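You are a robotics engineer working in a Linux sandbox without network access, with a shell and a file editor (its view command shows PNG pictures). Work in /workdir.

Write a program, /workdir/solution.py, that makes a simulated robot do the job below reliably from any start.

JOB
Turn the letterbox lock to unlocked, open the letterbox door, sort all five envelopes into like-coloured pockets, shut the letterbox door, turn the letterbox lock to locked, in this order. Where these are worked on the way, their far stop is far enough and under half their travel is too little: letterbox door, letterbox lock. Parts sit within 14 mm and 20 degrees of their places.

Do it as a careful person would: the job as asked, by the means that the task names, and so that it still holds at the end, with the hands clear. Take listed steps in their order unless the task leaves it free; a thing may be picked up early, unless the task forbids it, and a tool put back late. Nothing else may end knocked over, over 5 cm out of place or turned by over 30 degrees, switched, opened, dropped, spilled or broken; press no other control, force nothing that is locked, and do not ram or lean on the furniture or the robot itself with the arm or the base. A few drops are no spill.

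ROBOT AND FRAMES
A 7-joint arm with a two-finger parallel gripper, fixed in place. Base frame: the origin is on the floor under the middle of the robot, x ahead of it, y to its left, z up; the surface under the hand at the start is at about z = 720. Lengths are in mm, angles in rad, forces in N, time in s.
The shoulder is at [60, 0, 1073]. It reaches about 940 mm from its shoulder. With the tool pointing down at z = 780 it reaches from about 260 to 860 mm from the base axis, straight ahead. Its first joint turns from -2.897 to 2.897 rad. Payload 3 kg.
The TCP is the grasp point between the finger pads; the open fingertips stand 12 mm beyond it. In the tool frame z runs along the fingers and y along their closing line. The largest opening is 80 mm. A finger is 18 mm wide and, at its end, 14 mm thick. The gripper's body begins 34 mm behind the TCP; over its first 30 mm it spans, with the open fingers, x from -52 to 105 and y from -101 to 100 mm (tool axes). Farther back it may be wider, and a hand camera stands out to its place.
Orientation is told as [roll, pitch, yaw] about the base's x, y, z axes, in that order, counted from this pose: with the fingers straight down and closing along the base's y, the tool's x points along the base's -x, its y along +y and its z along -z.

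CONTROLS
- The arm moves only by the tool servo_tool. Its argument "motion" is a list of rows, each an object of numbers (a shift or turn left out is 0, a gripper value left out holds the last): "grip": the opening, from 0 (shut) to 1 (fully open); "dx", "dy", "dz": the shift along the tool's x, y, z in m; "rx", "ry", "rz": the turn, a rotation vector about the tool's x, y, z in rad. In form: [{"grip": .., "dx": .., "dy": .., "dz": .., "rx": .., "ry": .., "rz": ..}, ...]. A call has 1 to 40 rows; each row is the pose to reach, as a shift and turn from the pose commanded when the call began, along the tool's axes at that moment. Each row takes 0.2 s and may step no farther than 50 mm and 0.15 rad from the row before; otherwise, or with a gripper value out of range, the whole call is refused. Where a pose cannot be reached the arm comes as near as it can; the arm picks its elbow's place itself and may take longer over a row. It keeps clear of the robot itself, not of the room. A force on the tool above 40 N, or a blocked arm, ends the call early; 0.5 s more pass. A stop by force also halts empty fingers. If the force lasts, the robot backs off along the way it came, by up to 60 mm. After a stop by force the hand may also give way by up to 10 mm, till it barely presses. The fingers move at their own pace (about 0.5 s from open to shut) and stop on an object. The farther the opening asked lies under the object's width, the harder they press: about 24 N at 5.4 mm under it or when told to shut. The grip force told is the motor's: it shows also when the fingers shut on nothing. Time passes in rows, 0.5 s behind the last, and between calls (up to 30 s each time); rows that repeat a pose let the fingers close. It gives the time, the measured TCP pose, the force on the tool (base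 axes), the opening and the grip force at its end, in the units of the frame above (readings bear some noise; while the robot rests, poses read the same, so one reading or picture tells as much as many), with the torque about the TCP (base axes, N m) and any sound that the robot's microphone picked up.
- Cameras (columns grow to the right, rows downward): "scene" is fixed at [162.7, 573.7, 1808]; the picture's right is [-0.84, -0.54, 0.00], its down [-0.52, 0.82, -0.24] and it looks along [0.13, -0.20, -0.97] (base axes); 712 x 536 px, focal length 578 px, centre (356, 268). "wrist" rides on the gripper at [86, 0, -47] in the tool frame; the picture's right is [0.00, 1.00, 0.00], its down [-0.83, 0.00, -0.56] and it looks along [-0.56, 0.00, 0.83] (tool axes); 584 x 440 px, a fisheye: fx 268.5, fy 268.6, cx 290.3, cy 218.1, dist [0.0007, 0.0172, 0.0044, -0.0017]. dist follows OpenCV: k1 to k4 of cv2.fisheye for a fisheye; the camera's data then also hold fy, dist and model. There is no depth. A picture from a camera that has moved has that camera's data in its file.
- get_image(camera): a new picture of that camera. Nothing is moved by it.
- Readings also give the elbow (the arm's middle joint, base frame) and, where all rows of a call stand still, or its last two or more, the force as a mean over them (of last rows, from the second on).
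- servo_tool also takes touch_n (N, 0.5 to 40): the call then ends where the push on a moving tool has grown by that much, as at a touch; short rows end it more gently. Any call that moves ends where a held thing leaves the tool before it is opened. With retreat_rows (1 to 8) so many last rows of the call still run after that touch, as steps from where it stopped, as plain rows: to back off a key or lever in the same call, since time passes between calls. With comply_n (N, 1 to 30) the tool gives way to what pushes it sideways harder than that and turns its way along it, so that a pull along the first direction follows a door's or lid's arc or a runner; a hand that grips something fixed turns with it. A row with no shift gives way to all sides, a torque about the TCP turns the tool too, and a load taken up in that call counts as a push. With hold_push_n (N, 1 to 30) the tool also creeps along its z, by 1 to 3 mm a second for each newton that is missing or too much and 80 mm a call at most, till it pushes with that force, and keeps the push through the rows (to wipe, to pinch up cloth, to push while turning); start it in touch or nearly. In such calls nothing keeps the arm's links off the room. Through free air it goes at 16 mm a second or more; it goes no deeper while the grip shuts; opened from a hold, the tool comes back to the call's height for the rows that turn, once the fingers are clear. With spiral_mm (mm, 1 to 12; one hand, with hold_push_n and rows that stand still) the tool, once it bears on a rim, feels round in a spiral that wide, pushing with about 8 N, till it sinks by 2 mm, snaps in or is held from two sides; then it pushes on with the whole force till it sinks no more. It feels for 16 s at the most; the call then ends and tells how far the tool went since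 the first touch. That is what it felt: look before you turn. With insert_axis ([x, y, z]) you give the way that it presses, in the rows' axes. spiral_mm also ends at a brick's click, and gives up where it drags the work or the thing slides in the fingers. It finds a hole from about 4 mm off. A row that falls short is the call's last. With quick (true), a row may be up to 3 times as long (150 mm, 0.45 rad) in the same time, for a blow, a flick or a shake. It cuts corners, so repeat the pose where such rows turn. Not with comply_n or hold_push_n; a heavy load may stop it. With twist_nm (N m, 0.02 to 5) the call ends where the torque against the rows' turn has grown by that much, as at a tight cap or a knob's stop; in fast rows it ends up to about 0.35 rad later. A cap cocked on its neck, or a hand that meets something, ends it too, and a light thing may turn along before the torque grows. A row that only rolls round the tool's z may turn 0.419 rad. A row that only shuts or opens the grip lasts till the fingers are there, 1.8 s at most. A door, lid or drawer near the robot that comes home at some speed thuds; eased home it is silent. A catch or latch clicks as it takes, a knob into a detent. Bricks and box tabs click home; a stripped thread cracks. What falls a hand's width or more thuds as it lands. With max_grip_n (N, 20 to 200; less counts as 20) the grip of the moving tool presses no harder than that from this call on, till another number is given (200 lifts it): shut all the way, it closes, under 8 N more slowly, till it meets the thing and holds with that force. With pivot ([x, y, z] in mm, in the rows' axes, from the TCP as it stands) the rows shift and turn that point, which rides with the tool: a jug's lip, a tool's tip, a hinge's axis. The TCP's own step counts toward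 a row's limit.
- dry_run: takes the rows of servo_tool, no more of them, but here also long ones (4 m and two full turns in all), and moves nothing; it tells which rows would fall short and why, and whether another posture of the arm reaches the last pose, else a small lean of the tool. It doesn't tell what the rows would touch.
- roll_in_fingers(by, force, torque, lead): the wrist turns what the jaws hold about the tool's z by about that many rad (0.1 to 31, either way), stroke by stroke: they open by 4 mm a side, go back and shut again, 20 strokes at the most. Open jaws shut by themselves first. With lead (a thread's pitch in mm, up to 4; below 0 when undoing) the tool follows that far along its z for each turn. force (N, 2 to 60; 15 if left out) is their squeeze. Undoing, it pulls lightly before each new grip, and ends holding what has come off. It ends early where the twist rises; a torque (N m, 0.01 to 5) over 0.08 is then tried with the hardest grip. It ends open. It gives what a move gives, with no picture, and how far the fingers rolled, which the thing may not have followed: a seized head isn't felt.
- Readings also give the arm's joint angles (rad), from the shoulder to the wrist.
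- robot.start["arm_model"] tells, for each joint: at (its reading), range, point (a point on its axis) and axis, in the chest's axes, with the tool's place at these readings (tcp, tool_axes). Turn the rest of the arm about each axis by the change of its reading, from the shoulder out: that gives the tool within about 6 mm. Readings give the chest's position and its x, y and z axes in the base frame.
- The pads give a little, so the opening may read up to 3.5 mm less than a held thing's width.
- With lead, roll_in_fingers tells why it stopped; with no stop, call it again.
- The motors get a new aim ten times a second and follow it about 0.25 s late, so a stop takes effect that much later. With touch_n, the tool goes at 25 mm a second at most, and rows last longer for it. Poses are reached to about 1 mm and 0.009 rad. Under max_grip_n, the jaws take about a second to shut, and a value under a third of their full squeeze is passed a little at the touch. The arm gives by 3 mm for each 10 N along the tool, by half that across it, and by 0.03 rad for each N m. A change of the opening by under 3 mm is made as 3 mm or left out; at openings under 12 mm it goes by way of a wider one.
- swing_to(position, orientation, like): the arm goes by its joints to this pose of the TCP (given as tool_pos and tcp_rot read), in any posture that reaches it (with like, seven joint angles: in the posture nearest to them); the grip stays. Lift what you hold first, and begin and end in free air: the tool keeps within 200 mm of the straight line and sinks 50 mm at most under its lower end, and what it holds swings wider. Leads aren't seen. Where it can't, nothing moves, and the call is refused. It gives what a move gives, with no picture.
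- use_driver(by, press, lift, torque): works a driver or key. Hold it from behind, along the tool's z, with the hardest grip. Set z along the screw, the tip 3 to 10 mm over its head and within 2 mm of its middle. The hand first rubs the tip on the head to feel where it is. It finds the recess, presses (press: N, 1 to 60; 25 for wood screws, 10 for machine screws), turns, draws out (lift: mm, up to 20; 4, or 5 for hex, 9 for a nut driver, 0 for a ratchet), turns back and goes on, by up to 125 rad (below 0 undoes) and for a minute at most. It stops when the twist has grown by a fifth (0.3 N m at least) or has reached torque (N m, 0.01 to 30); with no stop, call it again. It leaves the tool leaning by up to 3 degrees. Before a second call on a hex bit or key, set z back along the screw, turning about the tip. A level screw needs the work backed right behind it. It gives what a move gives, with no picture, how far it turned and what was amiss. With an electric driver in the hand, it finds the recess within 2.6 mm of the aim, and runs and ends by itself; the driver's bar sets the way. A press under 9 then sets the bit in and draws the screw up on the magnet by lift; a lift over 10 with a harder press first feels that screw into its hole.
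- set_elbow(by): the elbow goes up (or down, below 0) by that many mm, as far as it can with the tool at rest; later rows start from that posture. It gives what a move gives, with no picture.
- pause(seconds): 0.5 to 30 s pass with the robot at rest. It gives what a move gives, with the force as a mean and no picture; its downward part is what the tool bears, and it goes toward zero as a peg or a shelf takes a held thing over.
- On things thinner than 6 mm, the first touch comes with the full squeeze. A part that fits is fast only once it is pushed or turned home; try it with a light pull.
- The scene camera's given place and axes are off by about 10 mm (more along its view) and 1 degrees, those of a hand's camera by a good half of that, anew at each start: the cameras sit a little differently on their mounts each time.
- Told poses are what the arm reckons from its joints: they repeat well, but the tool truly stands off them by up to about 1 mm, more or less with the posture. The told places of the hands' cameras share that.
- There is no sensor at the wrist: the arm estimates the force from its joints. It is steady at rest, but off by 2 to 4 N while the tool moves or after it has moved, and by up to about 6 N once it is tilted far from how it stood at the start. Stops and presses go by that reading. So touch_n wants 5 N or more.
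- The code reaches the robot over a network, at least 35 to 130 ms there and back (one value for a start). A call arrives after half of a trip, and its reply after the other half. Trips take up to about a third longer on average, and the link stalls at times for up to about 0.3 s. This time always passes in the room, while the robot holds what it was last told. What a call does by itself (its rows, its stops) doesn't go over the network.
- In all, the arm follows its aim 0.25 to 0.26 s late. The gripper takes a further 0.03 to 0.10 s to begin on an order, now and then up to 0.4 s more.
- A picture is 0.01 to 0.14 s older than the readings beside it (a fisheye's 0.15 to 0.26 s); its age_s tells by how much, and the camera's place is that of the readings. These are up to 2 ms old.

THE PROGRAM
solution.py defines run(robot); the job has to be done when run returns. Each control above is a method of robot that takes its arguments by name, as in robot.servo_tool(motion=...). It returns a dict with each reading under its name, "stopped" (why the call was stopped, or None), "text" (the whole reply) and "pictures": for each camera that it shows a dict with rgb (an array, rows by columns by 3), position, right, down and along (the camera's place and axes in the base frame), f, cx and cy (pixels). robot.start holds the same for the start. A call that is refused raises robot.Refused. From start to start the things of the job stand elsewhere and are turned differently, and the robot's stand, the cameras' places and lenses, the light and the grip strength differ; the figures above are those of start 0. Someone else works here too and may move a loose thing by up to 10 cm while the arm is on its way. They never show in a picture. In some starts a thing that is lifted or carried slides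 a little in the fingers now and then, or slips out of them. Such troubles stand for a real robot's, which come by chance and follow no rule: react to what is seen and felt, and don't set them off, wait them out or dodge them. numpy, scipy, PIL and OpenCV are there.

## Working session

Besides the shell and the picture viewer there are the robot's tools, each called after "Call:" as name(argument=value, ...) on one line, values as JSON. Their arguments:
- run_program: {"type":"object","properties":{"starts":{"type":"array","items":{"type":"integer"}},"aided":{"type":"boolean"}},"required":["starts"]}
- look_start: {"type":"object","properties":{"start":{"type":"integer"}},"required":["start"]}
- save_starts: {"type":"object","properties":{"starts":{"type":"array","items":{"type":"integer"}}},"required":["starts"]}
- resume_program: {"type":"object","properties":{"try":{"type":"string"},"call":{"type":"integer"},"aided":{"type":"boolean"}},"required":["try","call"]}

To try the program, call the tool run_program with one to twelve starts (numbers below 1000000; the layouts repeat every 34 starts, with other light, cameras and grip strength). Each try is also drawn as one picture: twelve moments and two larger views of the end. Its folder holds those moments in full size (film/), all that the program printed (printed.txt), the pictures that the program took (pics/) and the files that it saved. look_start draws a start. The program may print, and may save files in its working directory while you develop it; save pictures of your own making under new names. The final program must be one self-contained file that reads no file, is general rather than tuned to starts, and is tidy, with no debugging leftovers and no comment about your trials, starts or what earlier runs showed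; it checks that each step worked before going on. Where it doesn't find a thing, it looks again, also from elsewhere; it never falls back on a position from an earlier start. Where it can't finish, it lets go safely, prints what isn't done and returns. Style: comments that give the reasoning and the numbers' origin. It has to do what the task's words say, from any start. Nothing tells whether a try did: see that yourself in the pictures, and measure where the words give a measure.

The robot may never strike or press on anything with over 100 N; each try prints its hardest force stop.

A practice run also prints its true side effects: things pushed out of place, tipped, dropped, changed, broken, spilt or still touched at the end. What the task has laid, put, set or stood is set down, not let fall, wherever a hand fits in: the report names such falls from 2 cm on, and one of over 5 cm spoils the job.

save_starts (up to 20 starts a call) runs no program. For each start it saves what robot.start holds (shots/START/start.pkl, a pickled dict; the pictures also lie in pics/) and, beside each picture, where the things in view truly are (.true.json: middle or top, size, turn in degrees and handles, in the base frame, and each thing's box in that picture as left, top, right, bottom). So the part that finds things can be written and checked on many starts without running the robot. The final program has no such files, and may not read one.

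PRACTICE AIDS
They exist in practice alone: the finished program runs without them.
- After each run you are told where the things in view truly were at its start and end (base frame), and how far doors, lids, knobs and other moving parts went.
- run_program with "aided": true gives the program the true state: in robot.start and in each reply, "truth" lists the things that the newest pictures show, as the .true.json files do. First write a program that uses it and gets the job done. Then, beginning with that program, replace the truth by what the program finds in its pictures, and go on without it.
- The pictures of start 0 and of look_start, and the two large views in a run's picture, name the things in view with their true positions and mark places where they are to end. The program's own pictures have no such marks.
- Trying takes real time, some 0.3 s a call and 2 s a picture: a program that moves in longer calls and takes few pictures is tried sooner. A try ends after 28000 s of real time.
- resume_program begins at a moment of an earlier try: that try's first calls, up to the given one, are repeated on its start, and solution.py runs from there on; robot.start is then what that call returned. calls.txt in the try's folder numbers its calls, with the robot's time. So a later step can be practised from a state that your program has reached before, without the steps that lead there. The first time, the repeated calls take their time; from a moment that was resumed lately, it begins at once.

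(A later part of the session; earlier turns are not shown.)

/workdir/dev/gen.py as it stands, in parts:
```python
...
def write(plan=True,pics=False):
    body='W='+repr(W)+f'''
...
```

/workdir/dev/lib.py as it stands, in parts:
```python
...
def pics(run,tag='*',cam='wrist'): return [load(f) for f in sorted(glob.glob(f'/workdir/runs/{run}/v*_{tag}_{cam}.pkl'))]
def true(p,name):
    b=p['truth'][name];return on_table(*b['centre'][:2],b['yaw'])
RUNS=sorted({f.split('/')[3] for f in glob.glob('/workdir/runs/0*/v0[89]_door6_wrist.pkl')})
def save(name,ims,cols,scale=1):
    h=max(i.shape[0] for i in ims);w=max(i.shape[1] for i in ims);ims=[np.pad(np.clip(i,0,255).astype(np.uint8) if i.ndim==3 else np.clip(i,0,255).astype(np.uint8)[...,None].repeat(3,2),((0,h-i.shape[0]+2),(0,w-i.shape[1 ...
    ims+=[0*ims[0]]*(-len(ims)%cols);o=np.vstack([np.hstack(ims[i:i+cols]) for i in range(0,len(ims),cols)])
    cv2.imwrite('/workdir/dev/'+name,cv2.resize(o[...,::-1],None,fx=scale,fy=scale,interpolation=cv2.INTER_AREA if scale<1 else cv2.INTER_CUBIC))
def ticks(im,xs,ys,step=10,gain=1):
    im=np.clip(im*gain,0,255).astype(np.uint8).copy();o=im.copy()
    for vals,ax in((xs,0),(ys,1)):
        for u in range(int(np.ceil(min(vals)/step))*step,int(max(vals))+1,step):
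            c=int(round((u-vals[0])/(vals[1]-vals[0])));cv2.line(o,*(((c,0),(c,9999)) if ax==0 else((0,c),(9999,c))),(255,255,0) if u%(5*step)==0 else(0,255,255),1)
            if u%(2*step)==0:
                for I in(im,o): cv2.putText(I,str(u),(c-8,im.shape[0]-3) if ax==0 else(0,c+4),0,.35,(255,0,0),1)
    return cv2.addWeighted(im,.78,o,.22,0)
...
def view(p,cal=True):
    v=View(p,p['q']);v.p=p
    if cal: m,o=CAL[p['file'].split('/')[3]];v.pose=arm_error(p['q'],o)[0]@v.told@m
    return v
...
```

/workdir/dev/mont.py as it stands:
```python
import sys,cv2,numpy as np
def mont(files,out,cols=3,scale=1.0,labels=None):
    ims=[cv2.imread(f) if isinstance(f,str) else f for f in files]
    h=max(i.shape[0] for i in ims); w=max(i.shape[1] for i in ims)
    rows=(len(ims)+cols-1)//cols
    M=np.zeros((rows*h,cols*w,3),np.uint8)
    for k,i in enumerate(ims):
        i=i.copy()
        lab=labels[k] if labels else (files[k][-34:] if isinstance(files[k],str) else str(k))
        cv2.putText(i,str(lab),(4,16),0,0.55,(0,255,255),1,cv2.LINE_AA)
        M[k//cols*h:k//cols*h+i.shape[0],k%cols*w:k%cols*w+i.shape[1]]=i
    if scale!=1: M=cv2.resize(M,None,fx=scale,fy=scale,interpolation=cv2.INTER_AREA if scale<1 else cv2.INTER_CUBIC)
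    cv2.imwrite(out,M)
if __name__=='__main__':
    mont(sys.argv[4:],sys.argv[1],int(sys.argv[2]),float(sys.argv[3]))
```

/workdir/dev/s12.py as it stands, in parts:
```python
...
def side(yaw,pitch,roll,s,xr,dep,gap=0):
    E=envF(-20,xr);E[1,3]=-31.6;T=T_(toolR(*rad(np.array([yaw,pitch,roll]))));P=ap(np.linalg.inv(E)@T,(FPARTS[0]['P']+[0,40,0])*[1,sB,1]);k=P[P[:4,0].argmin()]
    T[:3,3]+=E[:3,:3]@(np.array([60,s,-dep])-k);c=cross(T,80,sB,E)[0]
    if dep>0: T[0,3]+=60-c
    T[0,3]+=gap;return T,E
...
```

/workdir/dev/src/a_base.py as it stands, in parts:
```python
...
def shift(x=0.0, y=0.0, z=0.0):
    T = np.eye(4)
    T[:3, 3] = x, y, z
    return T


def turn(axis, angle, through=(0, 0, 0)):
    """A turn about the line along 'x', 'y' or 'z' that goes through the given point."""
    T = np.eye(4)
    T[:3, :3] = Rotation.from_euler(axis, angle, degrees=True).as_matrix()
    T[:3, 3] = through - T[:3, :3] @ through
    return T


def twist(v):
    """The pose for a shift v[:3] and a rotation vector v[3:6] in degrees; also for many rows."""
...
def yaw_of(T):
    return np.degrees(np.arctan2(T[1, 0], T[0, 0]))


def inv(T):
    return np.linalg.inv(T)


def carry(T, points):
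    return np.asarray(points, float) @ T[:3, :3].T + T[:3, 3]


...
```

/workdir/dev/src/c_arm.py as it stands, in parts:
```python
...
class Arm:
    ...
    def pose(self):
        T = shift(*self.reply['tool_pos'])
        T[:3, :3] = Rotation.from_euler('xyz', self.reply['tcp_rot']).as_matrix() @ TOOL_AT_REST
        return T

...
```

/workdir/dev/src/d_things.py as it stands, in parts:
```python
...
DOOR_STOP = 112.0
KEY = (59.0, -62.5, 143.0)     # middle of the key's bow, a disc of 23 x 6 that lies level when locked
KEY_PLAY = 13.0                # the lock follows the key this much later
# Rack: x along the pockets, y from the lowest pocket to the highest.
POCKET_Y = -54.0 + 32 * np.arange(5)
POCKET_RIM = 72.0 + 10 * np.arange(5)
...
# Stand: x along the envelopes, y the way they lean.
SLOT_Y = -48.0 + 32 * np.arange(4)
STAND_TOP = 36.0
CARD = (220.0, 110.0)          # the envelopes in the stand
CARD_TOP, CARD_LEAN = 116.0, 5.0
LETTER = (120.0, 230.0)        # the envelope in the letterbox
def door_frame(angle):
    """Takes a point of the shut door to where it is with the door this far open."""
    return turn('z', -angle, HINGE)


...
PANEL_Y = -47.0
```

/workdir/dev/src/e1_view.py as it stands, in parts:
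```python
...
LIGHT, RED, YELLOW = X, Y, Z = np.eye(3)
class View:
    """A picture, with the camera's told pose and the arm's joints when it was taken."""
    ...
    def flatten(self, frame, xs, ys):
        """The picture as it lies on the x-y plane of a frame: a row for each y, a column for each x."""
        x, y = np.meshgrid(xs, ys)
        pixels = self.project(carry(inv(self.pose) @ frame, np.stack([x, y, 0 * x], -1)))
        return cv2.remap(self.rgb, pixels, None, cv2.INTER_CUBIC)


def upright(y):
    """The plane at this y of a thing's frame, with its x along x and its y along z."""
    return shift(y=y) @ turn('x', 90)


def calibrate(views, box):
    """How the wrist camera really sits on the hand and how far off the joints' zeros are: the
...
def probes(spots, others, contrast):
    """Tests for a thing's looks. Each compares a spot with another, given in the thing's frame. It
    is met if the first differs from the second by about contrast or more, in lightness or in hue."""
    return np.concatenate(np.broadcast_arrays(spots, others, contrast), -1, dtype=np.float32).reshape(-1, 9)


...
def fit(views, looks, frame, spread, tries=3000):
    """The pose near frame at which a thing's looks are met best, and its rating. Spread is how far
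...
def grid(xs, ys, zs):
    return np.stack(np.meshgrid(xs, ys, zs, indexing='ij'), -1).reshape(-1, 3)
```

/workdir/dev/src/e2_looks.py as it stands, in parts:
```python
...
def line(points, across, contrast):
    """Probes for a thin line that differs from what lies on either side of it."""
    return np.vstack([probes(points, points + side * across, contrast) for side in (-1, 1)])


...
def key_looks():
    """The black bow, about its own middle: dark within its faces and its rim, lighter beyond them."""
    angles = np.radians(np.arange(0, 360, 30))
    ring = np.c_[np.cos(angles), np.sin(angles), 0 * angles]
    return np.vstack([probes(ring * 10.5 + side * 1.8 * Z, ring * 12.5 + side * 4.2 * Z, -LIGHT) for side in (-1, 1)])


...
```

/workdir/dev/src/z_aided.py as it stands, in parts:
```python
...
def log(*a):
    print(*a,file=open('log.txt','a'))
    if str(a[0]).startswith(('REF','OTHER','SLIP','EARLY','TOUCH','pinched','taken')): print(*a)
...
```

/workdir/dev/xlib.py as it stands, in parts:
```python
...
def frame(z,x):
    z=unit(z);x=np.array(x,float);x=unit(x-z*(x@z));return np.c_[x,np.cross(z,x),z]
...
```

```bash
cd /workdir/dev; cat > w11.py <<'E'
exec(open('lib.py').read())
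np.set_printoptions(precision=1)
strokes=np.vstack([line(grid((-48.6,-24.2,-17.2,-7.3,5.6,12.6,22.6,37.3,46,53.6),PANEL_Y,169.5),3*X,-1.2*LIGHT),line(grid((-46,-43,-40),PANEL_Y,165.8),3*Z,-1.2*LIGHT)])
xs=np.arange(-100,100,.2);zs=np.arange(260,5,-.2);A=[];G=[]
for r in RUNS[:8]:
    ps=pics(r,'door?');B=true(ps[-1],'letterbox');vs=[View(p,p['q']) for p in ps]
    m,o,B,res=calibrate(vs,B);vs=[view(p) for p in ps]
    F,q=fit(vs,strokes,B,(4,0,3,0,0,0),500);D=inv(B)@F
    K,kq=fit(vs,key_looks(),F@shift(*KEY),(3,4,3,0,10,0),3000)
    g=[fit(vs,line(grid(s*91.7,-50,np.arange(50,240,15)),2*X,-.5*LIGHT),F,(2,3,0,0,0,0),500) for s in(-1,1)]
    print(r,D[:3,3],round(q,2),'key',(inv(F)@K)[:3,3],round(kq,2),'gap',[((inv(F)@T)[:2,3].round(1).tolist(),round(q,2)) for T,q in g])
    a=np.median([np.log(v.flatten(F@upright(PANEL_Y),xs,zs).mean(2)+8) for v in vs if v.p['tag']!='door7'],0);A.append(a-cv2.GaussianBlur(a,(0,0),25))
M=np.mean(A,0);save('m1.png',[ticks(np.dstack([170+M*200]*3),xs,zs,10)],1,1)
S=cv2.GaussianBlur(M,(0,0),4)
for x,z in[(-69,54),(-59,54),(-50,54),(-40,54),(-30,54),(-20,54),(31,45),(41,45),(51,45),(60,45),(70,45),(-49.5,209.5),(61,215),(-61,215),(-56,170),(-42.5,182),(-33,171.5),(-23.5,184),(44,242)]:
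    i,j=int((260-z)/.2),int((x+100)/.2);w=S[i-12:i+13,j-12:j+13];a,b=np.unravel_index(w.argmin(),w.shape);print((round(xs[j+b-12],1),round(zs[i+a-12],1),round(float(w.min()),2)),end=' ')
E
python w11.py | sed 's/np.float64//g'
```

```text
028_start15 [ 0.3  0.  -1.2] 0.83 key [ 59.8 -61.5 143.3] 0.56 gap [([0.6, 0.4], (0.85)), ([-1.0, -0.2], (0.84))]
028_start16 [-2.3  0.  -0.1] 0.77 key [ 59.5 -61.3 143.4] 0.57 gap [([1.2, 0.4], (0.74)), ([-1.2, -0.1], (0.73))]
028_start17 [-0.2  0.  -0.4] 0.83 key [ 59.1 -62.2 143.2] 0.57 gap [([1.2, 0.0], (0.88)), ([-1.3, -0.1], (0.87))]
028_start18 [ 0.7  0.  -0.5] 0.78 key [ 59.2 -62.6 142.4] 0.58 gap [([1.3, 0.4], (0.77)), ([-1.2, 0.1], (0.79))]
028_start19 [ 1.3 -0.  -0.4] 0.8 key [ 59.2 -62.3 143. ] 0.59 gap [([1.1, 0.1], (0.82)), ([-1.3, -0.1], (0.81))]
028_start20 [-0.1 -0.  -0.1] 0.73 key [ 59.1 -61.3 142.5] 0.57 gap [([1.2, 0.3], (0.72)), ([-1.4, -0.3], (0.72))]
028_start21 [ 1.   0.  -0.1] 0.85 key [ 59.3 -61.8 143.2] 0.57 gap [([1.4, 0.2], (0.88)), ([-1.5, 0.0], (0.85))]
028_start4 [-0.4  0.  -0.6] 0.83 key [ 59.3 -62.7 143.2] 0.58 gap [([1.4, 0.2], (0.85)), ([-1.3, -0.0], (0.85))]
((-68.2), (54.2), -0.06) ((-59.2), (53.6), -0.12) ((-49.0), (54.2), -0.15) ((-39.6), (53.6), -0.14) ((-29.8), (54.2), -0.15) ((-20.4), (53.8), -0.14) ((30.4), (45.2), -0.13) ((40.0), (44.4), -0.1) ((49.8), (45.2), -0.11) ((59.4), (44.6), -0.11) ((69.2), (45.2), -0.08) ((-50.0), (209.8), -0.36) ((61.2), (215.0), -0.2) ((-61.4), (215.0), -0.13) ((-55.6), (170.8), -0.68) ((-42.8), (183.2), -0.69) ((-33.4), (172.4), -0.66) ((-23.6), (185.2), -0.68) ((42.8), (242.8), -0.23) 
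```

```bash
cd /workdir/dev; cat > w12.py <<'E'
exec(open('lib.py').read())
xs=np.arange(-105,115,.5);zs=np.arange(300,-10,-.5);ims=[]
for tag in('open','tipped','prepinch','pushed'):
  A=[]
  for r in RUNS[:7]:
    p=pics(r,tag)[0];v=view(p);B=true(p,'letterbox')@door_frame(p['truth']['letterbox door']['now'])
    a=np.log(v.flatten(B@upright(-39.5),xs,zs).mean(2)+8);A.append(a-cv2.GaussianBlur(a,(0,0),15))
  print(tag,carry(inv(B),v.pose[:3,3]))
  ims.append(ticks(np.dstack([128+np.median(A,0)*300]*3),xs,zs))
save('m1.png',ims,4,1.08)
E
python w12.py
```

```text
open [ 87.8 128.5 228.2]
tipped [-12.9 219.5 137.5]
prepinch [ 17.1 175.6 259.3]
pushed [ 66.   66.9 393.1]/workdir/dev/w12.py:7: RuntimeWarning: invalid value encountered in log
  a=np.log(v.flatten(B@upright(-39.5),xs,zs).mean(2)+8);A.append(a-cv2.GaussianBlur(a,(0,0),15))
<string>:16: RuntimeWarning: invalid value encountered in cast
```

View /workdir/dev/m1.png

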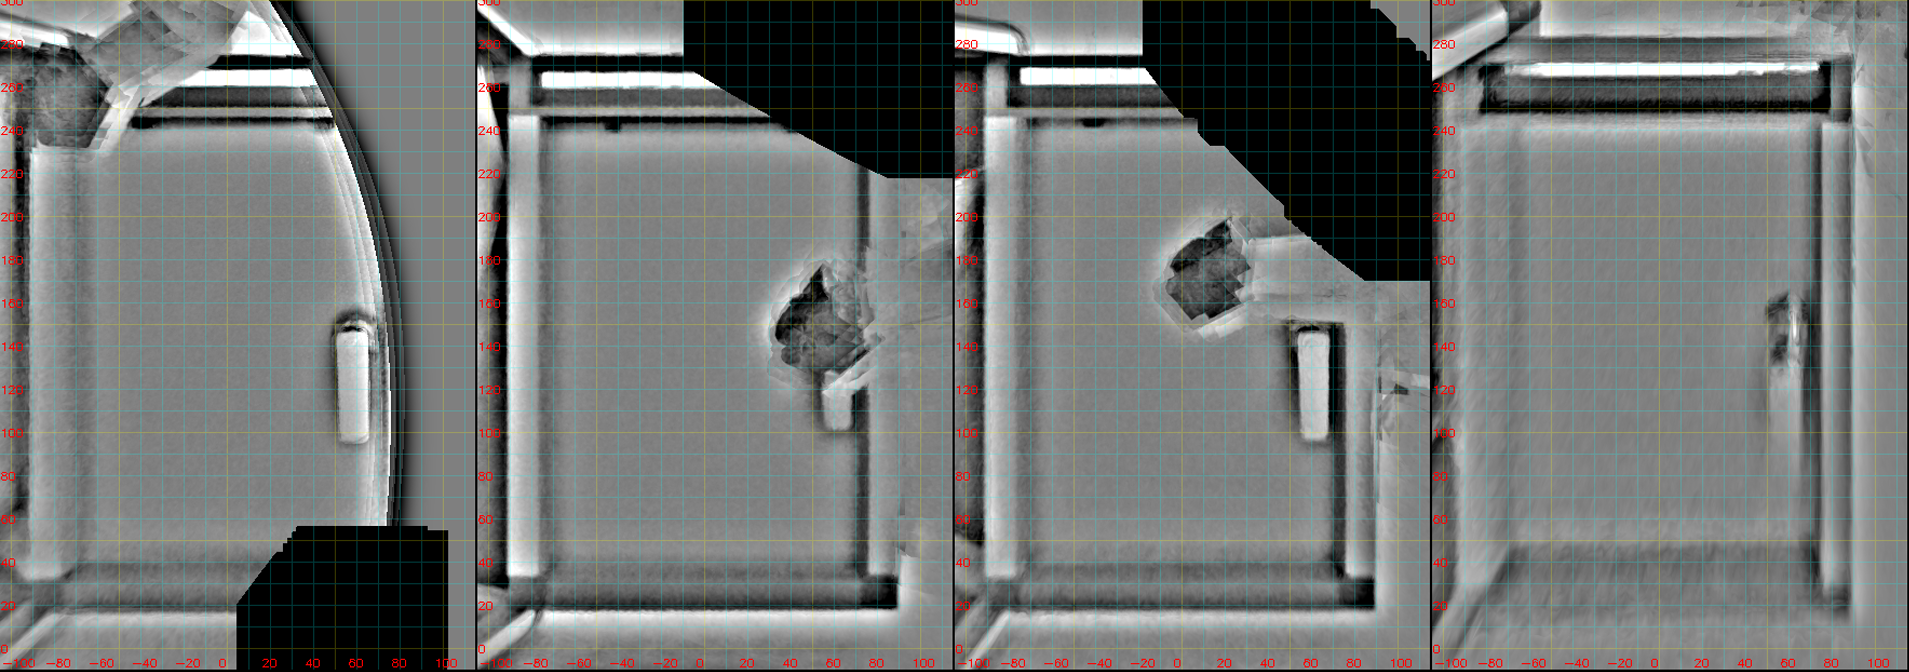

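```bash
cd /workdir/dev; cat > src/e2_looks.py <<'E'

# ------------------------------------------------------------------ how the things look

# Tones against the grey of the desk and the letterbox, as measured in the wrist camera's pictures.
COLOURS = {'brown': (0, 0.2, 0.43), 'red': (0, 0.67, 0.42), 'purple': (0, 0.2, -0.25),
           'orange': (0, 0.41, 0.76), 'teal': (0, -0.45, -0.2)}
WOOD = np.array([0, 0.28, 0.5])


def edge(points, inward, contrast, gaps):
    """Probes across an edge. Narrow gaps make a fit exact; wide ones lead to it from afar."""
    return np.vstack([probes(points + gap * inward, points - gap * inward, contrast) for gap in gaps])


def line(points, across, contrast):
    """Probes for a thin line that differs from what lies on either side of it."""
    return np.vstack([probes(points, points + side * across, contrast) for side in (-1, 1)])


def moved(looks, T):
    return np.c_[carry(T, looks[:, :3]), carry(T, looks[:, 3:6]), looks[:, 6:]]


# A thing's looks come in pairs: coarse ones to find it by, and fine ones to measure it by.

def door_front_looks():
    """The painted panel. Coarse: its patches of colour against blank spots (x, z, x, z, contrast).
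    Fine: the strokes of its lettering, its dots and the gap round the door."""
    patches = [(x, 177, 0.6 * x, 201, c) for x in (-48, -15, 13, 44) for c in (-0.25 * LIGHT, (0, -0.1, 0.06))]
    patches += [(x, z, blank, 100, 0.35 * YELLOW) for x, z, blank in                    # bouquet
                ((-3, 135, -52), (20, 135, 52), (-20, 115, -52), (3, 110, 52))]
    patches += [(-60, 235, -25, 230, 0.2 * YELLOW), (60, 235, 25, 230, 0.2 * YELLOW),   # twigs
                (-49, 209, -25, 210, -0.2 * YELLOW), (0, 82, 35, 70, (0, -0.08, 0.1)),  # butterfly, stems
                (60, 137, 55, 105, -LIGHT), (60, 137, 60, 205, -LIGHT),                 # key
                (-35, 268, -25, 225, -LIGHT), (35, 268, 25, 225, -LIGHT)]               # letter slot
    strokes = grid((-48.6, -24.2, -17.2, -7.3, 5.6, 12.6, 22.6, 37.3, 46, 53.6), PANEL_Y, 169.5)
    blobs = np.insert([(-56, 170), (-42.7, 182.5), (-33.3, 172), (-23.6, 184.8)], 1, PANEL_Y, 1)
    dots = np.vstack([grid(np.linspace(-59.2, -20.2, 5), PANEL_Y, 54), grid(np.linspace(30.4, 59.4, 4), PANEL_Y, 45)])
    return (np.vstack([probes((x, PANEL_Y, z), (u, PANEL_Y, v), c) for x, z, u, v, c in patches]),
            np.vstack([line(strokes, 3 * X, -1.5 * LIGHT), line(blobs, 3 * X, -1.5 * LIGHT),
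                       line(blobs, 3 * Z, -1.5 * LIGHT), line(dots, 3 * X, -0.3 * LIGHT),
                       line(grid((-46, -43, -40), PANEL_Y, 165.8), 3 * Z, -1.5 * LIGHT),
                       line(grid((-90.5, 90.5), -50, np.arange(50, 240, 30)), 2 * X, -0.6 * LIGHT)]))


def door_back_looks():
    """The lock's light cam, the door's dark foot and the light strip along its free edge."""
    return np.vstack([line(grid(59, -31, (108, 120, 132)), 10 * X, 0.2 * LIGHT),
                      edge(grid(np.arange(-40, 81, 30), -39.5, 18), Z, -0.4 * LIGHT, (2, 6)),
                      edge(grid(76.5, -39.5, np.arange(50, 231, 45)), X, 0.2 * LIGHT, (2,))])


def open_box_looks():
    """Light metal rails against the shade behind or below them, and two screw holes in the back wall."""
    def rails(gap):
        heights, widths = np.arange(60, 250, 30), np.arange(-60, 61, 30)
        return np.vstack([edge(grid(-90, 37, heights), -X, 0.25 * LIGHT, (gap,)),
                          edge(grid(90, 37, heights), X, 0.25 * LIGHT, (gap,)),
                          edge(grid(91.5, -50, heights - 30), X, 0.2 * LIGHT, (gap,)),
                          edge(grid(widths, -50, 277), Z, 0.6 * LIGHT, (gap,)),
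                          line(grid(widths, -50, 13), 7 * Z, 0.25 * LIGHT),
                          probes(grid(97, -50, (13, 283)), grid(85, -50, (13, 283)), -0.3 * LIGHT)])

    holes = grid((-70.3, 70.3), 47, 196)
    return rails(4), np.vstack([rails(1.7), line(holes, 5 * X, LIGHT), line(holes, 5 * Z, LIGHT)])


def key_looks():
    """The black bow about its own middle: dark within its faces and its rim, lighter beyond them."""
    angles = np.radians(np.arange(0, 360, 30))
    ring = np.c_[np.cos(angles), np.sin(angles), 0 * angles]
    return np.vstack([probes(ring * 10.5 + side * 1.8 * Z, ring * 12.5 + side * 4.2 * Z, -LIGHT) for side in (-1, 1)])


def stripes(spots, tones, beyond):
    """Coarse looks of a row of coloured strips, each given by three spots along it: every strip
    against the next one, and its outer spots against the desk beyond its ends."""
    tones = 0.8 * np.array(tones)[:, None]
    looks = np.vstack([probes(spots[1:], spots[:-1], np.diff(tones, axis=0)),
                       probes(spots[:, ::2], spots[:, ::2] * (0, 1, 1) + grid((-beyond, beyond), 0, 0), tones)])
    return looks[looks[:, 6:].any(1)]


def rack_looks():
    """Fine: the rims, which catch more light than what lies below them on either side."""
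    coarse = stripes(np.array([grid((-110, 0, 110), y, z) for y, z in zip(POCKET_Y, POCKET_RIM)]),
                     [COLOURS[c] for c in POCKETS], 143)
    fine = [coarse]
    for colour, y, z in zip(POCKETS, POCKET_Y, POCKET_RIM):
        fine.append(line(grid(np.linspace(-100, 100, 5), (y - 8.5, y + 8.5), z), 3.5 * Y, 0.7 * LIGHT))
        for end in (-1, 1):
            spots = grid(end * 120.5, (y - 4, y + 4), z)
            fine += [probes(spots, spots - end * 4 * X, 0.7 * LIGHT), probes(spots, spots + end * 4 * X, COLOURS[colour])]
    return coarse, np.vstack(fine)


def envelope_looks(colour, length):
    """A standing envelope about the middle of its top edge, against wood or desk."""
    contrast = 0.8 * (COLOURS[colour] - WOOD / 2)
    top = grid(np.linspace(-100, 100, 6), 0, -1)
    return np.vstack([line(top, 2.5 * Y, contrast), line(top, 7 * Y, contrast)] + [
        probes(grid(end * (length / 2 - 4), 0, (-2, -10)), grid(end * (length / 2 + 4), 0, (2, -10)), contrast)
        for end in (-1, 1)])


def stand_looks(cards):
    """The wooden block with the cards that are still in it and the dark slots of the others."""
    spots, tones = [], []
    fine = [edge(grid(end * 118, (-32, 0, 32), STAND_TOP), -end * X, WOOD, (2, 8)) for end in (-1, 1)]
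    fine += [edge(grid((-80, 0, 80), side * 58, STAND_TOP), -side * Y, WOOD, (2, 8)) for side in (-1, 1)]
    for colour, y in zip(SLOTS, SLOT_Y):
        if colour in cards:
            spots.append(carry(cards[colour], grid((-95, 0, 70), 0, -12)))    # clear of the stamp
            tones.append(COLOURS[colour])
            fine.append(moved(envelope_looks(colour, CARD[0]), cards[colour]))
        else:
            spots.append(grid((-100, 0, 100), y * 0.85, STAND_TOP))
            tones.append(WOOD)
            fine.append(line(grid((-90, -30, 30, 90), y, STAND_TOP), 4 * Y, -0.7 * LIGHT))
    sides = probes(grid((-70, 70), (-40, 40), STAND_TOP), grid((-70, 70), (-80, 80), STAND_TOP), WOOD)
    coarse = stripes(np.array(spots), tones, 135)
    return coarse if len(cards) == 4 else np.vstack([coarse, sides]), np.vstack(fine)


def letter_looks():
    """The brown letter in the frame of letter_frame, by its top edge and its long edges."""
    down = np.arange(-15, -190, -25)
    return np.vstack([edge(grid(np.arange(-10, -120, -20), 0, 0), -Y, 0.35 * YELLOW, (1.5, 5)),
                      edge(grid(0, down, 0), -X, 0.35 * YELLOW, (1.5, 5, 15)),
                      edge(grid(-LETTER[0], down[::2], 0), X, 0.35 * YELLOW, (1.5, 5))])
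E
cat >> src/e1_view.py <<'E'


def track(views, looks, frame):
    """Where a thing stands that was at frame when it was last seen, and the rating of that. It may
    have been moved by up to 10 cm since, so that is tried too, and believed if it fits clearly better."""
    coarse, fine = looks
    elsewhere, _ = fit(views, coarse, frame, (120, 120, 0, 0, 0, 30), 30000)
    stay, move = (fit(views, fine, T, (20, 14, 0, 0, 0, 5), 5000) for T in (frame, elsewhere))
    return move if move[1] > stay[1] + 0.03 else stay
E
python - <<'E'
s=open('src/d_things.py').read()
s=s.replace("KEY = (59.0, -62.5, 143.0) ","KEY = (59.3, -62.0, 143.0) ")
s=s.replace("POCKET_Y = ","POCKETS = ('brown', 'red', 'purple', 'orange', 'teal')\nPOCKET_Y = ").replace("SLOT_Y = ","SLOTS = ('purple', 'teal', 'red', 'orange')\nSLOT_Y = ")
s+='''

def card_in_slot(colour, lean=CARD_LEAN):
    """The middle of a card's top edge in the stand's frame. It leans about the slot's middle."""
    return shift(0, SLOT_Y[SLOTS.index(colour)], 21) @ turn('x', -lean) @ shift(z=CARD_TOP - 21)
'''
open('src/d_things.py','w').write(s)
E
cat > w10.py <<'E'
exec(open('lib.py').read())
def err(T,F): D=inv(T)@F;return f'{D[0,3]:5.1f}{D[1,3]:5.1f}{yaw_of(D):5.1f}'
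rng=np.random.default_rng(1)
def off(T):
    a=rng.uniform(0,7);d=rng.uniform(20,100);return T@twist((d*np.cos(a),d*np.sin(a),0,0,0,rng.uniform(-20,20)))
def show(r,ps,name,looks,cal=True):
    o=''
    for p in ps:
        T=true(p,name);F,q=track([view(p,cal)],looks(p) if callable(looks) else looks,off(T));o+=f'|{p["tag"][-5:]:>5s}{err(T,F)} {q:.2f}'
    print(r[9:],o,flush=True)
w=sys.argv[1];t=time.time()
for r in RUNS[:8]:
  try:
    if w=='door': show(r,pics(r,'door[017]')+pics(r,'key')+pics(r,'keyleft'),'letterbox',door_front_looks())
    if w=='raw': show(r,pics(r,'door[01]'),'letterbox',door_front_looks(),False)
    if w=='open': show(r,pics(r,'open*')+pics(r,'prehook')+pics(r,'prepinch')+pics(r,'empty'),'letterbox',open_box_looks())
    if w=='rack': show(r,pics(r,'racktop')+pics(r,'rack[140]')+pics(r,'rackafter[24]')+pics(r,'rackend'),'sorting rack',rack_looks())
    if w=='stand':
        left={'standtop':(0,1,2,3),'stand2':(0,1,2,3),'stand0':(0,1,3),'stand3':(1,3),'stand1':(1,),'presteep':()}
        show(r,pics(r,'stand*')+pics(r,'presteep'),'letter stand',lambda p:stand_looks({SLOTS[i]:card_in_slot(SLOTS[i]) for i in left[p['tag']]}))
  except IndexError: pass
print(time.time()-t)
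E
for w in door raw open rack stand; do echo $w; python w10.py $w; done
```

```text
door
15 |door0  0.2 -0.3 -0.2 0.81|door1  2.0 -0.6 -0.8 0.68|door7  0.4  0.6 -0.5 0.66|  key  0.4 -0.2 -0.6 0.66|  key-73.9 74.7 -3.8 0.22|yleft -3.8  9.5 13.0 0.38|yleft  4.3  5.3 -5.3 0.28
16 |door0 -2.1 -0.3  0.2 0.72|door1 -1.8 -0.8  0.0 0.55|door7 -2.2 -0.2  0.0 0.53|  key -2.2 -1.3  0.4 0.62|  key-12.1-13.6 50.9 0.31|yleft -3.3 -1.3  2.9 0.49|yleft -0.1 -0.7 -1.6 0.31
17 |door0 -0.0  1.4  0.1 0.83|door1  0.2  1.1 -0.2 0.72|door7 -0.1  1.4 -0.1 0.66|  key -2.5  1.3  3.3 0.50|  key -0.1  0.9 -0.5 0.83|yleft  0.7 -0.1 -0.4 0.74|yleft  1.5  2.2 -3.0 0.36
18 |door0  0.7  1.5 -0.6 0.70|door1  1.8  1.0 -0.9 0.58|door7  0.8  1.9 -0.4 0.55|  key  3.3  4.9 -4.7 0.48|  key -2.1  2.5 29.8 0.31|  key  0.9  1.1 -0.2 0.73|yleft  0.2  2.5  2.4 0.48|yleft  1.3  1.1 -0.4 0.58|yleft  4.9  4.9 -5.6 0.31
19 |door0  1.3  0.3 -0.3 0.77|door1  2.1 -0.1 -0.4 0.63|door7  1.4  0.7 -0.4 0.62|  key  1.1 -0.2  0.1 0.61|  key -2.4  7.6 14.9 0.42|yleft -0.9  0.1  4.0 0.48|yleft 15.5 13.7-16.2 0.30
20 |door0 -0.0  0.6 -0.4 0.69|door1  0.2  0.3 -0.5 0.54|door7 -0.0  0.6 -0.5 0.50|  key  2.0  0.7 -3.0 0.51|  key 31.8 39.2-25.9 0.25|yleft  0.5  0.8  0.6 0.72|yleft  5.9  6.3 -6.6 0.26
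21 |door0  1.2 -0.9 -0.3 0.80|door1  0.7 -0.9 -0.3 0.74|door7  1.3 -1.3 -0.4 0.69|  key -0.3 -0.9  0.4 0.68|  key  0.1 -1.8  0.1 0.82|yleft -1.5  0.6  2.1 0.69|yleft  0.4 -0.1 -1.6 0.32
4 |door0 -0.5 -0.4  0.3 0.80|door1  0.2 -1.1 -0.2 0.69|door7 -0.4 -0.7 -0.0 0.65|  key -0.4 -0.2 -1.0 0.57|yleft -0.8 -0.6 -0.4 0.72
19.92736577987671
raw
15 |door0 -2.4  4.0 -0.7 0.81|door1 -3.9  2.3 -1.0 0.69
16 |door0 -6.8 -4.7 -0.1 0.57|door1 -3.9 -7.1  0.9 0.48
17 |door0 -0.9  3.4 -1.4 0.30|door1 -7.5  8.4  2.7 0.29
18 |door0  2.9 -2.4 -7.0 0.40|door1 -6.1  5.4 -0.9 0.52
19 |door0  4.4 -4.4 -1.3 0.43|door1  8.7 -4.1 -1.4 0.46
20 |door0 10.5 12.5 -6.3 0.37|door1 -0.7 10.8  0.1 0.27
21 |door0  2.8  3.5  1.0 0.32|door1  5.6 -1.3 -2.3 0.43
4 |door0 -5.7  6.1 -0.2 0.65|door1 -7.3  0.6 -1.2 0.57
5.9144814014434814
open
15 |pened -0.2  1.4  0.5 0.82| open -0.8  1.9  0.1 0.89|ehook -0.2  2.0 -0.8 0.66|pinch -0.5  1.1  0.0 0.81|empty -1.5 -0.6 -1.1 0.79
16 |pened -3.2 -0.1 -1.7 0.87| open -3.0  0.0 -1.3 0.91|ehook -2.2 -0.4  0.9 0.70|pinch -1.4  0.5 -0.1 0.82|empty -1.3 -1.3  1.0 0.83
17 |pened  0.5  0.4 -1.2 0.81| open  0.7  1.0 -0.9 0.86|ehook  0.5  1.2 -1.3 0.61|pinch  1.5  0.0 -1.0 0.74|empty  0.3 -0.1 -1.5 0.70
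18 |pened  2.1  3.8  0.5 0.80| open  1.9  4.2  0.2 0.84|ehook  2.0  4.3 -0.3 0.67|pinch  2.5  2.4 -0.8 0.78|empty  2.0  2.8 -0.4 0.78
19 |pened  1.3  1.7 -0.2 0.72| open  1.2  0.6 -0.7 0.79|ehook  1.6  1.0 -0.8 0.75|pinch  1.0  0.6 -0.9 0.74|empty  1.9 -0.9 -0.2 0.62
20 |pened -0.1  0.0 -1.4 0.83| open  0.4 -0.0 -1.0 0.83|ehook  2.0  1.1 -0.6 0.82|pinch-54.9 -0.4  3.4 0.51|empty  0.4 -1.1 -1.3 0.60
21 |pened -0.1 -0.1 -0.4 0.82| open  0.2 -0.4 -0.4 0.86|ehook  0.7  0.8  0.0 0.81|pinch  0.4 -0.1 -0.4 0.78|empty  0.4 -0.8 -0.5 0.79
4 |pened 21.7 28.5-18.9 0.44| open -1.3 -1.9  1.5 0.53|ehook  1.0 -1.3 -0.1 0.55|pinch -5.1 84.6-25.8 0.61|empty -1.6 -2.1  1.4 0.50
14.55512523651123
rack
15 |cktop  1.6 -1.4 -0.1 0.72|rack1  0.5 -2.1 -0.3 0.55|rack4 -0.6  0.7 -0.6 0.27|rack0  1.0 -3.8 -0.0 0.33|fter2  1.0 -1.9 -0.2 0.63|fter4  0.8 -2.0 -0.2 0.52|ckend  1.3 -2.0 -0.3 0.49
16 |cktop  1.8  1.3  0.6 0.76|rack1  2.8  1.9  0.7 0.58|rack4  2.6 -7.0  0.8 0.23|rack0 -0.8  3.1  1.0 0.34|fter2  1.8  0.5  0.5 0.61|fter4  2.4  1.2  0.5 0.46|ckend  2.9  1.1  0.6 0.47
17 |cktop  0.4 -1.3 -0.1 0.79|rack1 -1.5 -1.7 -0.1 0.65|rack4 -1.1 -1.2  0.6 0.35|rack0 -1.4 -2.3  0.2 0.32|fter2  0.9 -0.8 -0.4 0.62|fter4 -0.9  0.1 -0.4 0.44|ckend  0.6 -0.3 -0.4 0.45
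18 |cktop -0.5  0.5  0.1 0.70|rack1 -1.5  0.4 -0.3 0.57|rack4 -0.8  1.3 -0.8 0.29|rack0 -1.3 -2.3  1.1 0.37|fter2 -0.1  1.2 -0.2 0.59|fter4 -0.5  0.3  0.1 0.43|ckend -0.4  1.1 -0.1 0.42
19 |cktop  1.6 -1.1 -0.2 0.77|rack1  0.9 -1.5 -0.1 0.59|rack4  0.4  0.0 -0.2 0.43|rack0  0.6 -2.7  0.1 0.27|fter2  1.9 -0.8 -0.2 0.60|fter4  1.7 -0.5 -0.7 0.45|ckend  0.9 -0.1 -0.6 0.44
20 |cktop  1.8 -0.8  0.2 0.74|rack1 -0.5 -1.3 -0.0 0.62|rack4  0.7 -0.6  0.2 0.48|rack0  2.5 -1.6  0.1 0.28|fter2  1.2 -0.1 -0.1 0.63|fter4  1.5  0.8 -0.4 0.50|ckend  0.9  1.8 -0.3 0.47
21 |cktop  0.1 -1.4 -0.3 0.83|rack1 -1.1 -2.0 -0.2 0.68|rack4 -0.7 -3.0 -0.4 0.33|rack0 -2.4  0.3 -0.3 0.21|fter2 -0.8 -1.2 -0.4 0.66|fter4 -0.4 -0.7 -0.4 0.54|ckend -1.1 -0.4 -0.5 0.53
4 |cktop  0.5 -0.5  0.6 0.80|rack1 -2.1 -0.9  0.5 0.65|rack4 -1.9  0.5  0.6 0.34|rack0 -1.0 -1.9  1.2 0.26|fter2 -0.5 -1.3  0.4 0.62|fter4  0.0 -1.4  0.2 0.48|ckend -0.8 -1.7  0.4 0.51
30.770203828811646
stand
15 |ndtop  2.3 -1.3 -0.0 0.40|tand2 -1.0  0.8  0.0 0.49|tand0  0.6 -1.4 -0.0 0.57|tand3  1.0  1.5 -0.0 0.73|tand1  1.3  0.1 -0.3 0.87|steep  3.8  0.5 -0.3 0.81
16 |ndtop -1.1 -0.3  1.0 0.40|tand2 -2.6  0.1  0.7 0.48|tand0 -2.7 -1.9  0.3 0.52|tand3 -0.9 -1.0  0.7 0.55|tand1 -2.0 -1.2  0.4 0.85|steep -2.0 -1.6  0.4 0.81
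17 |ndtop  0.7 -1.2 -0.0 0.48|tand2  2.6  0.6 -0.2 0.51|tand0 -0.4 -0.2  0.0 0.62|tand3 -0.0  0.5  0.0 0.72|tand1  0.4  0.6 -0.1 0.87|steep  0.8  0.2 -0.2 0.91
18 |ndtop -0.1  1.7  0.0 0.39|tand2  1.4  2.4 -0.4 0.49|tand0 -0.5  0.8  0.3 0.54|tand3 -0.1  2.6  0.5 0.73|tand1  0.9  1.6  0.4 0.85|tand1  3.8  0.6 -0.6 0.82|steep  3.7  0.5 -0.7 0.85
19 |ndtop  2.1  0.3 -0.0 0.40|tand2  1.9 -1.2 -0.3 0.47|tand0  2.1 -1.0 -0.1 0.58|tand3  0.8  0.9  0.3 0.70|tand1  2.9  0.0 -0.0 0.86|steep  0.0 -0.7 -0.2 0.85
20 |ndtop  1.1 -0.4  0.1 0.37|tand2  1.3  0.6 -0.7 0.44|tand0  0.4 -1.7  0.3 0.53|tand3  3.0  0.3  0.4 0.68|tand1  1.5 -0.6 -0.0 0.83|steep -1.3 -1.0 -0.0 0.82
21 |ndtop  2.2 -0.5  0.6 0.42|tand2  0.7  0.1  0.4 0.54|tand0  3.0 -1.9  0.1 0.59|tand3  2.9  0.3  0.3 0.70|tand1  2.5 -0.9  0.1 0.87|steep  0.8 -3.4 -0.1 0.86
4 |ndtop -0.5 -0.7  0.9 0.41|tand2 -0.5 -0.6  0.1 0.48|tand0  0.4 -2.4  0.4 0.53|tand3  0.6 -1.1  0.3 0.69|tand1  0.9 -0.8  0.3 0.75|steep -2.0 -1.3  0.1 0.90
20.59653639793396
```

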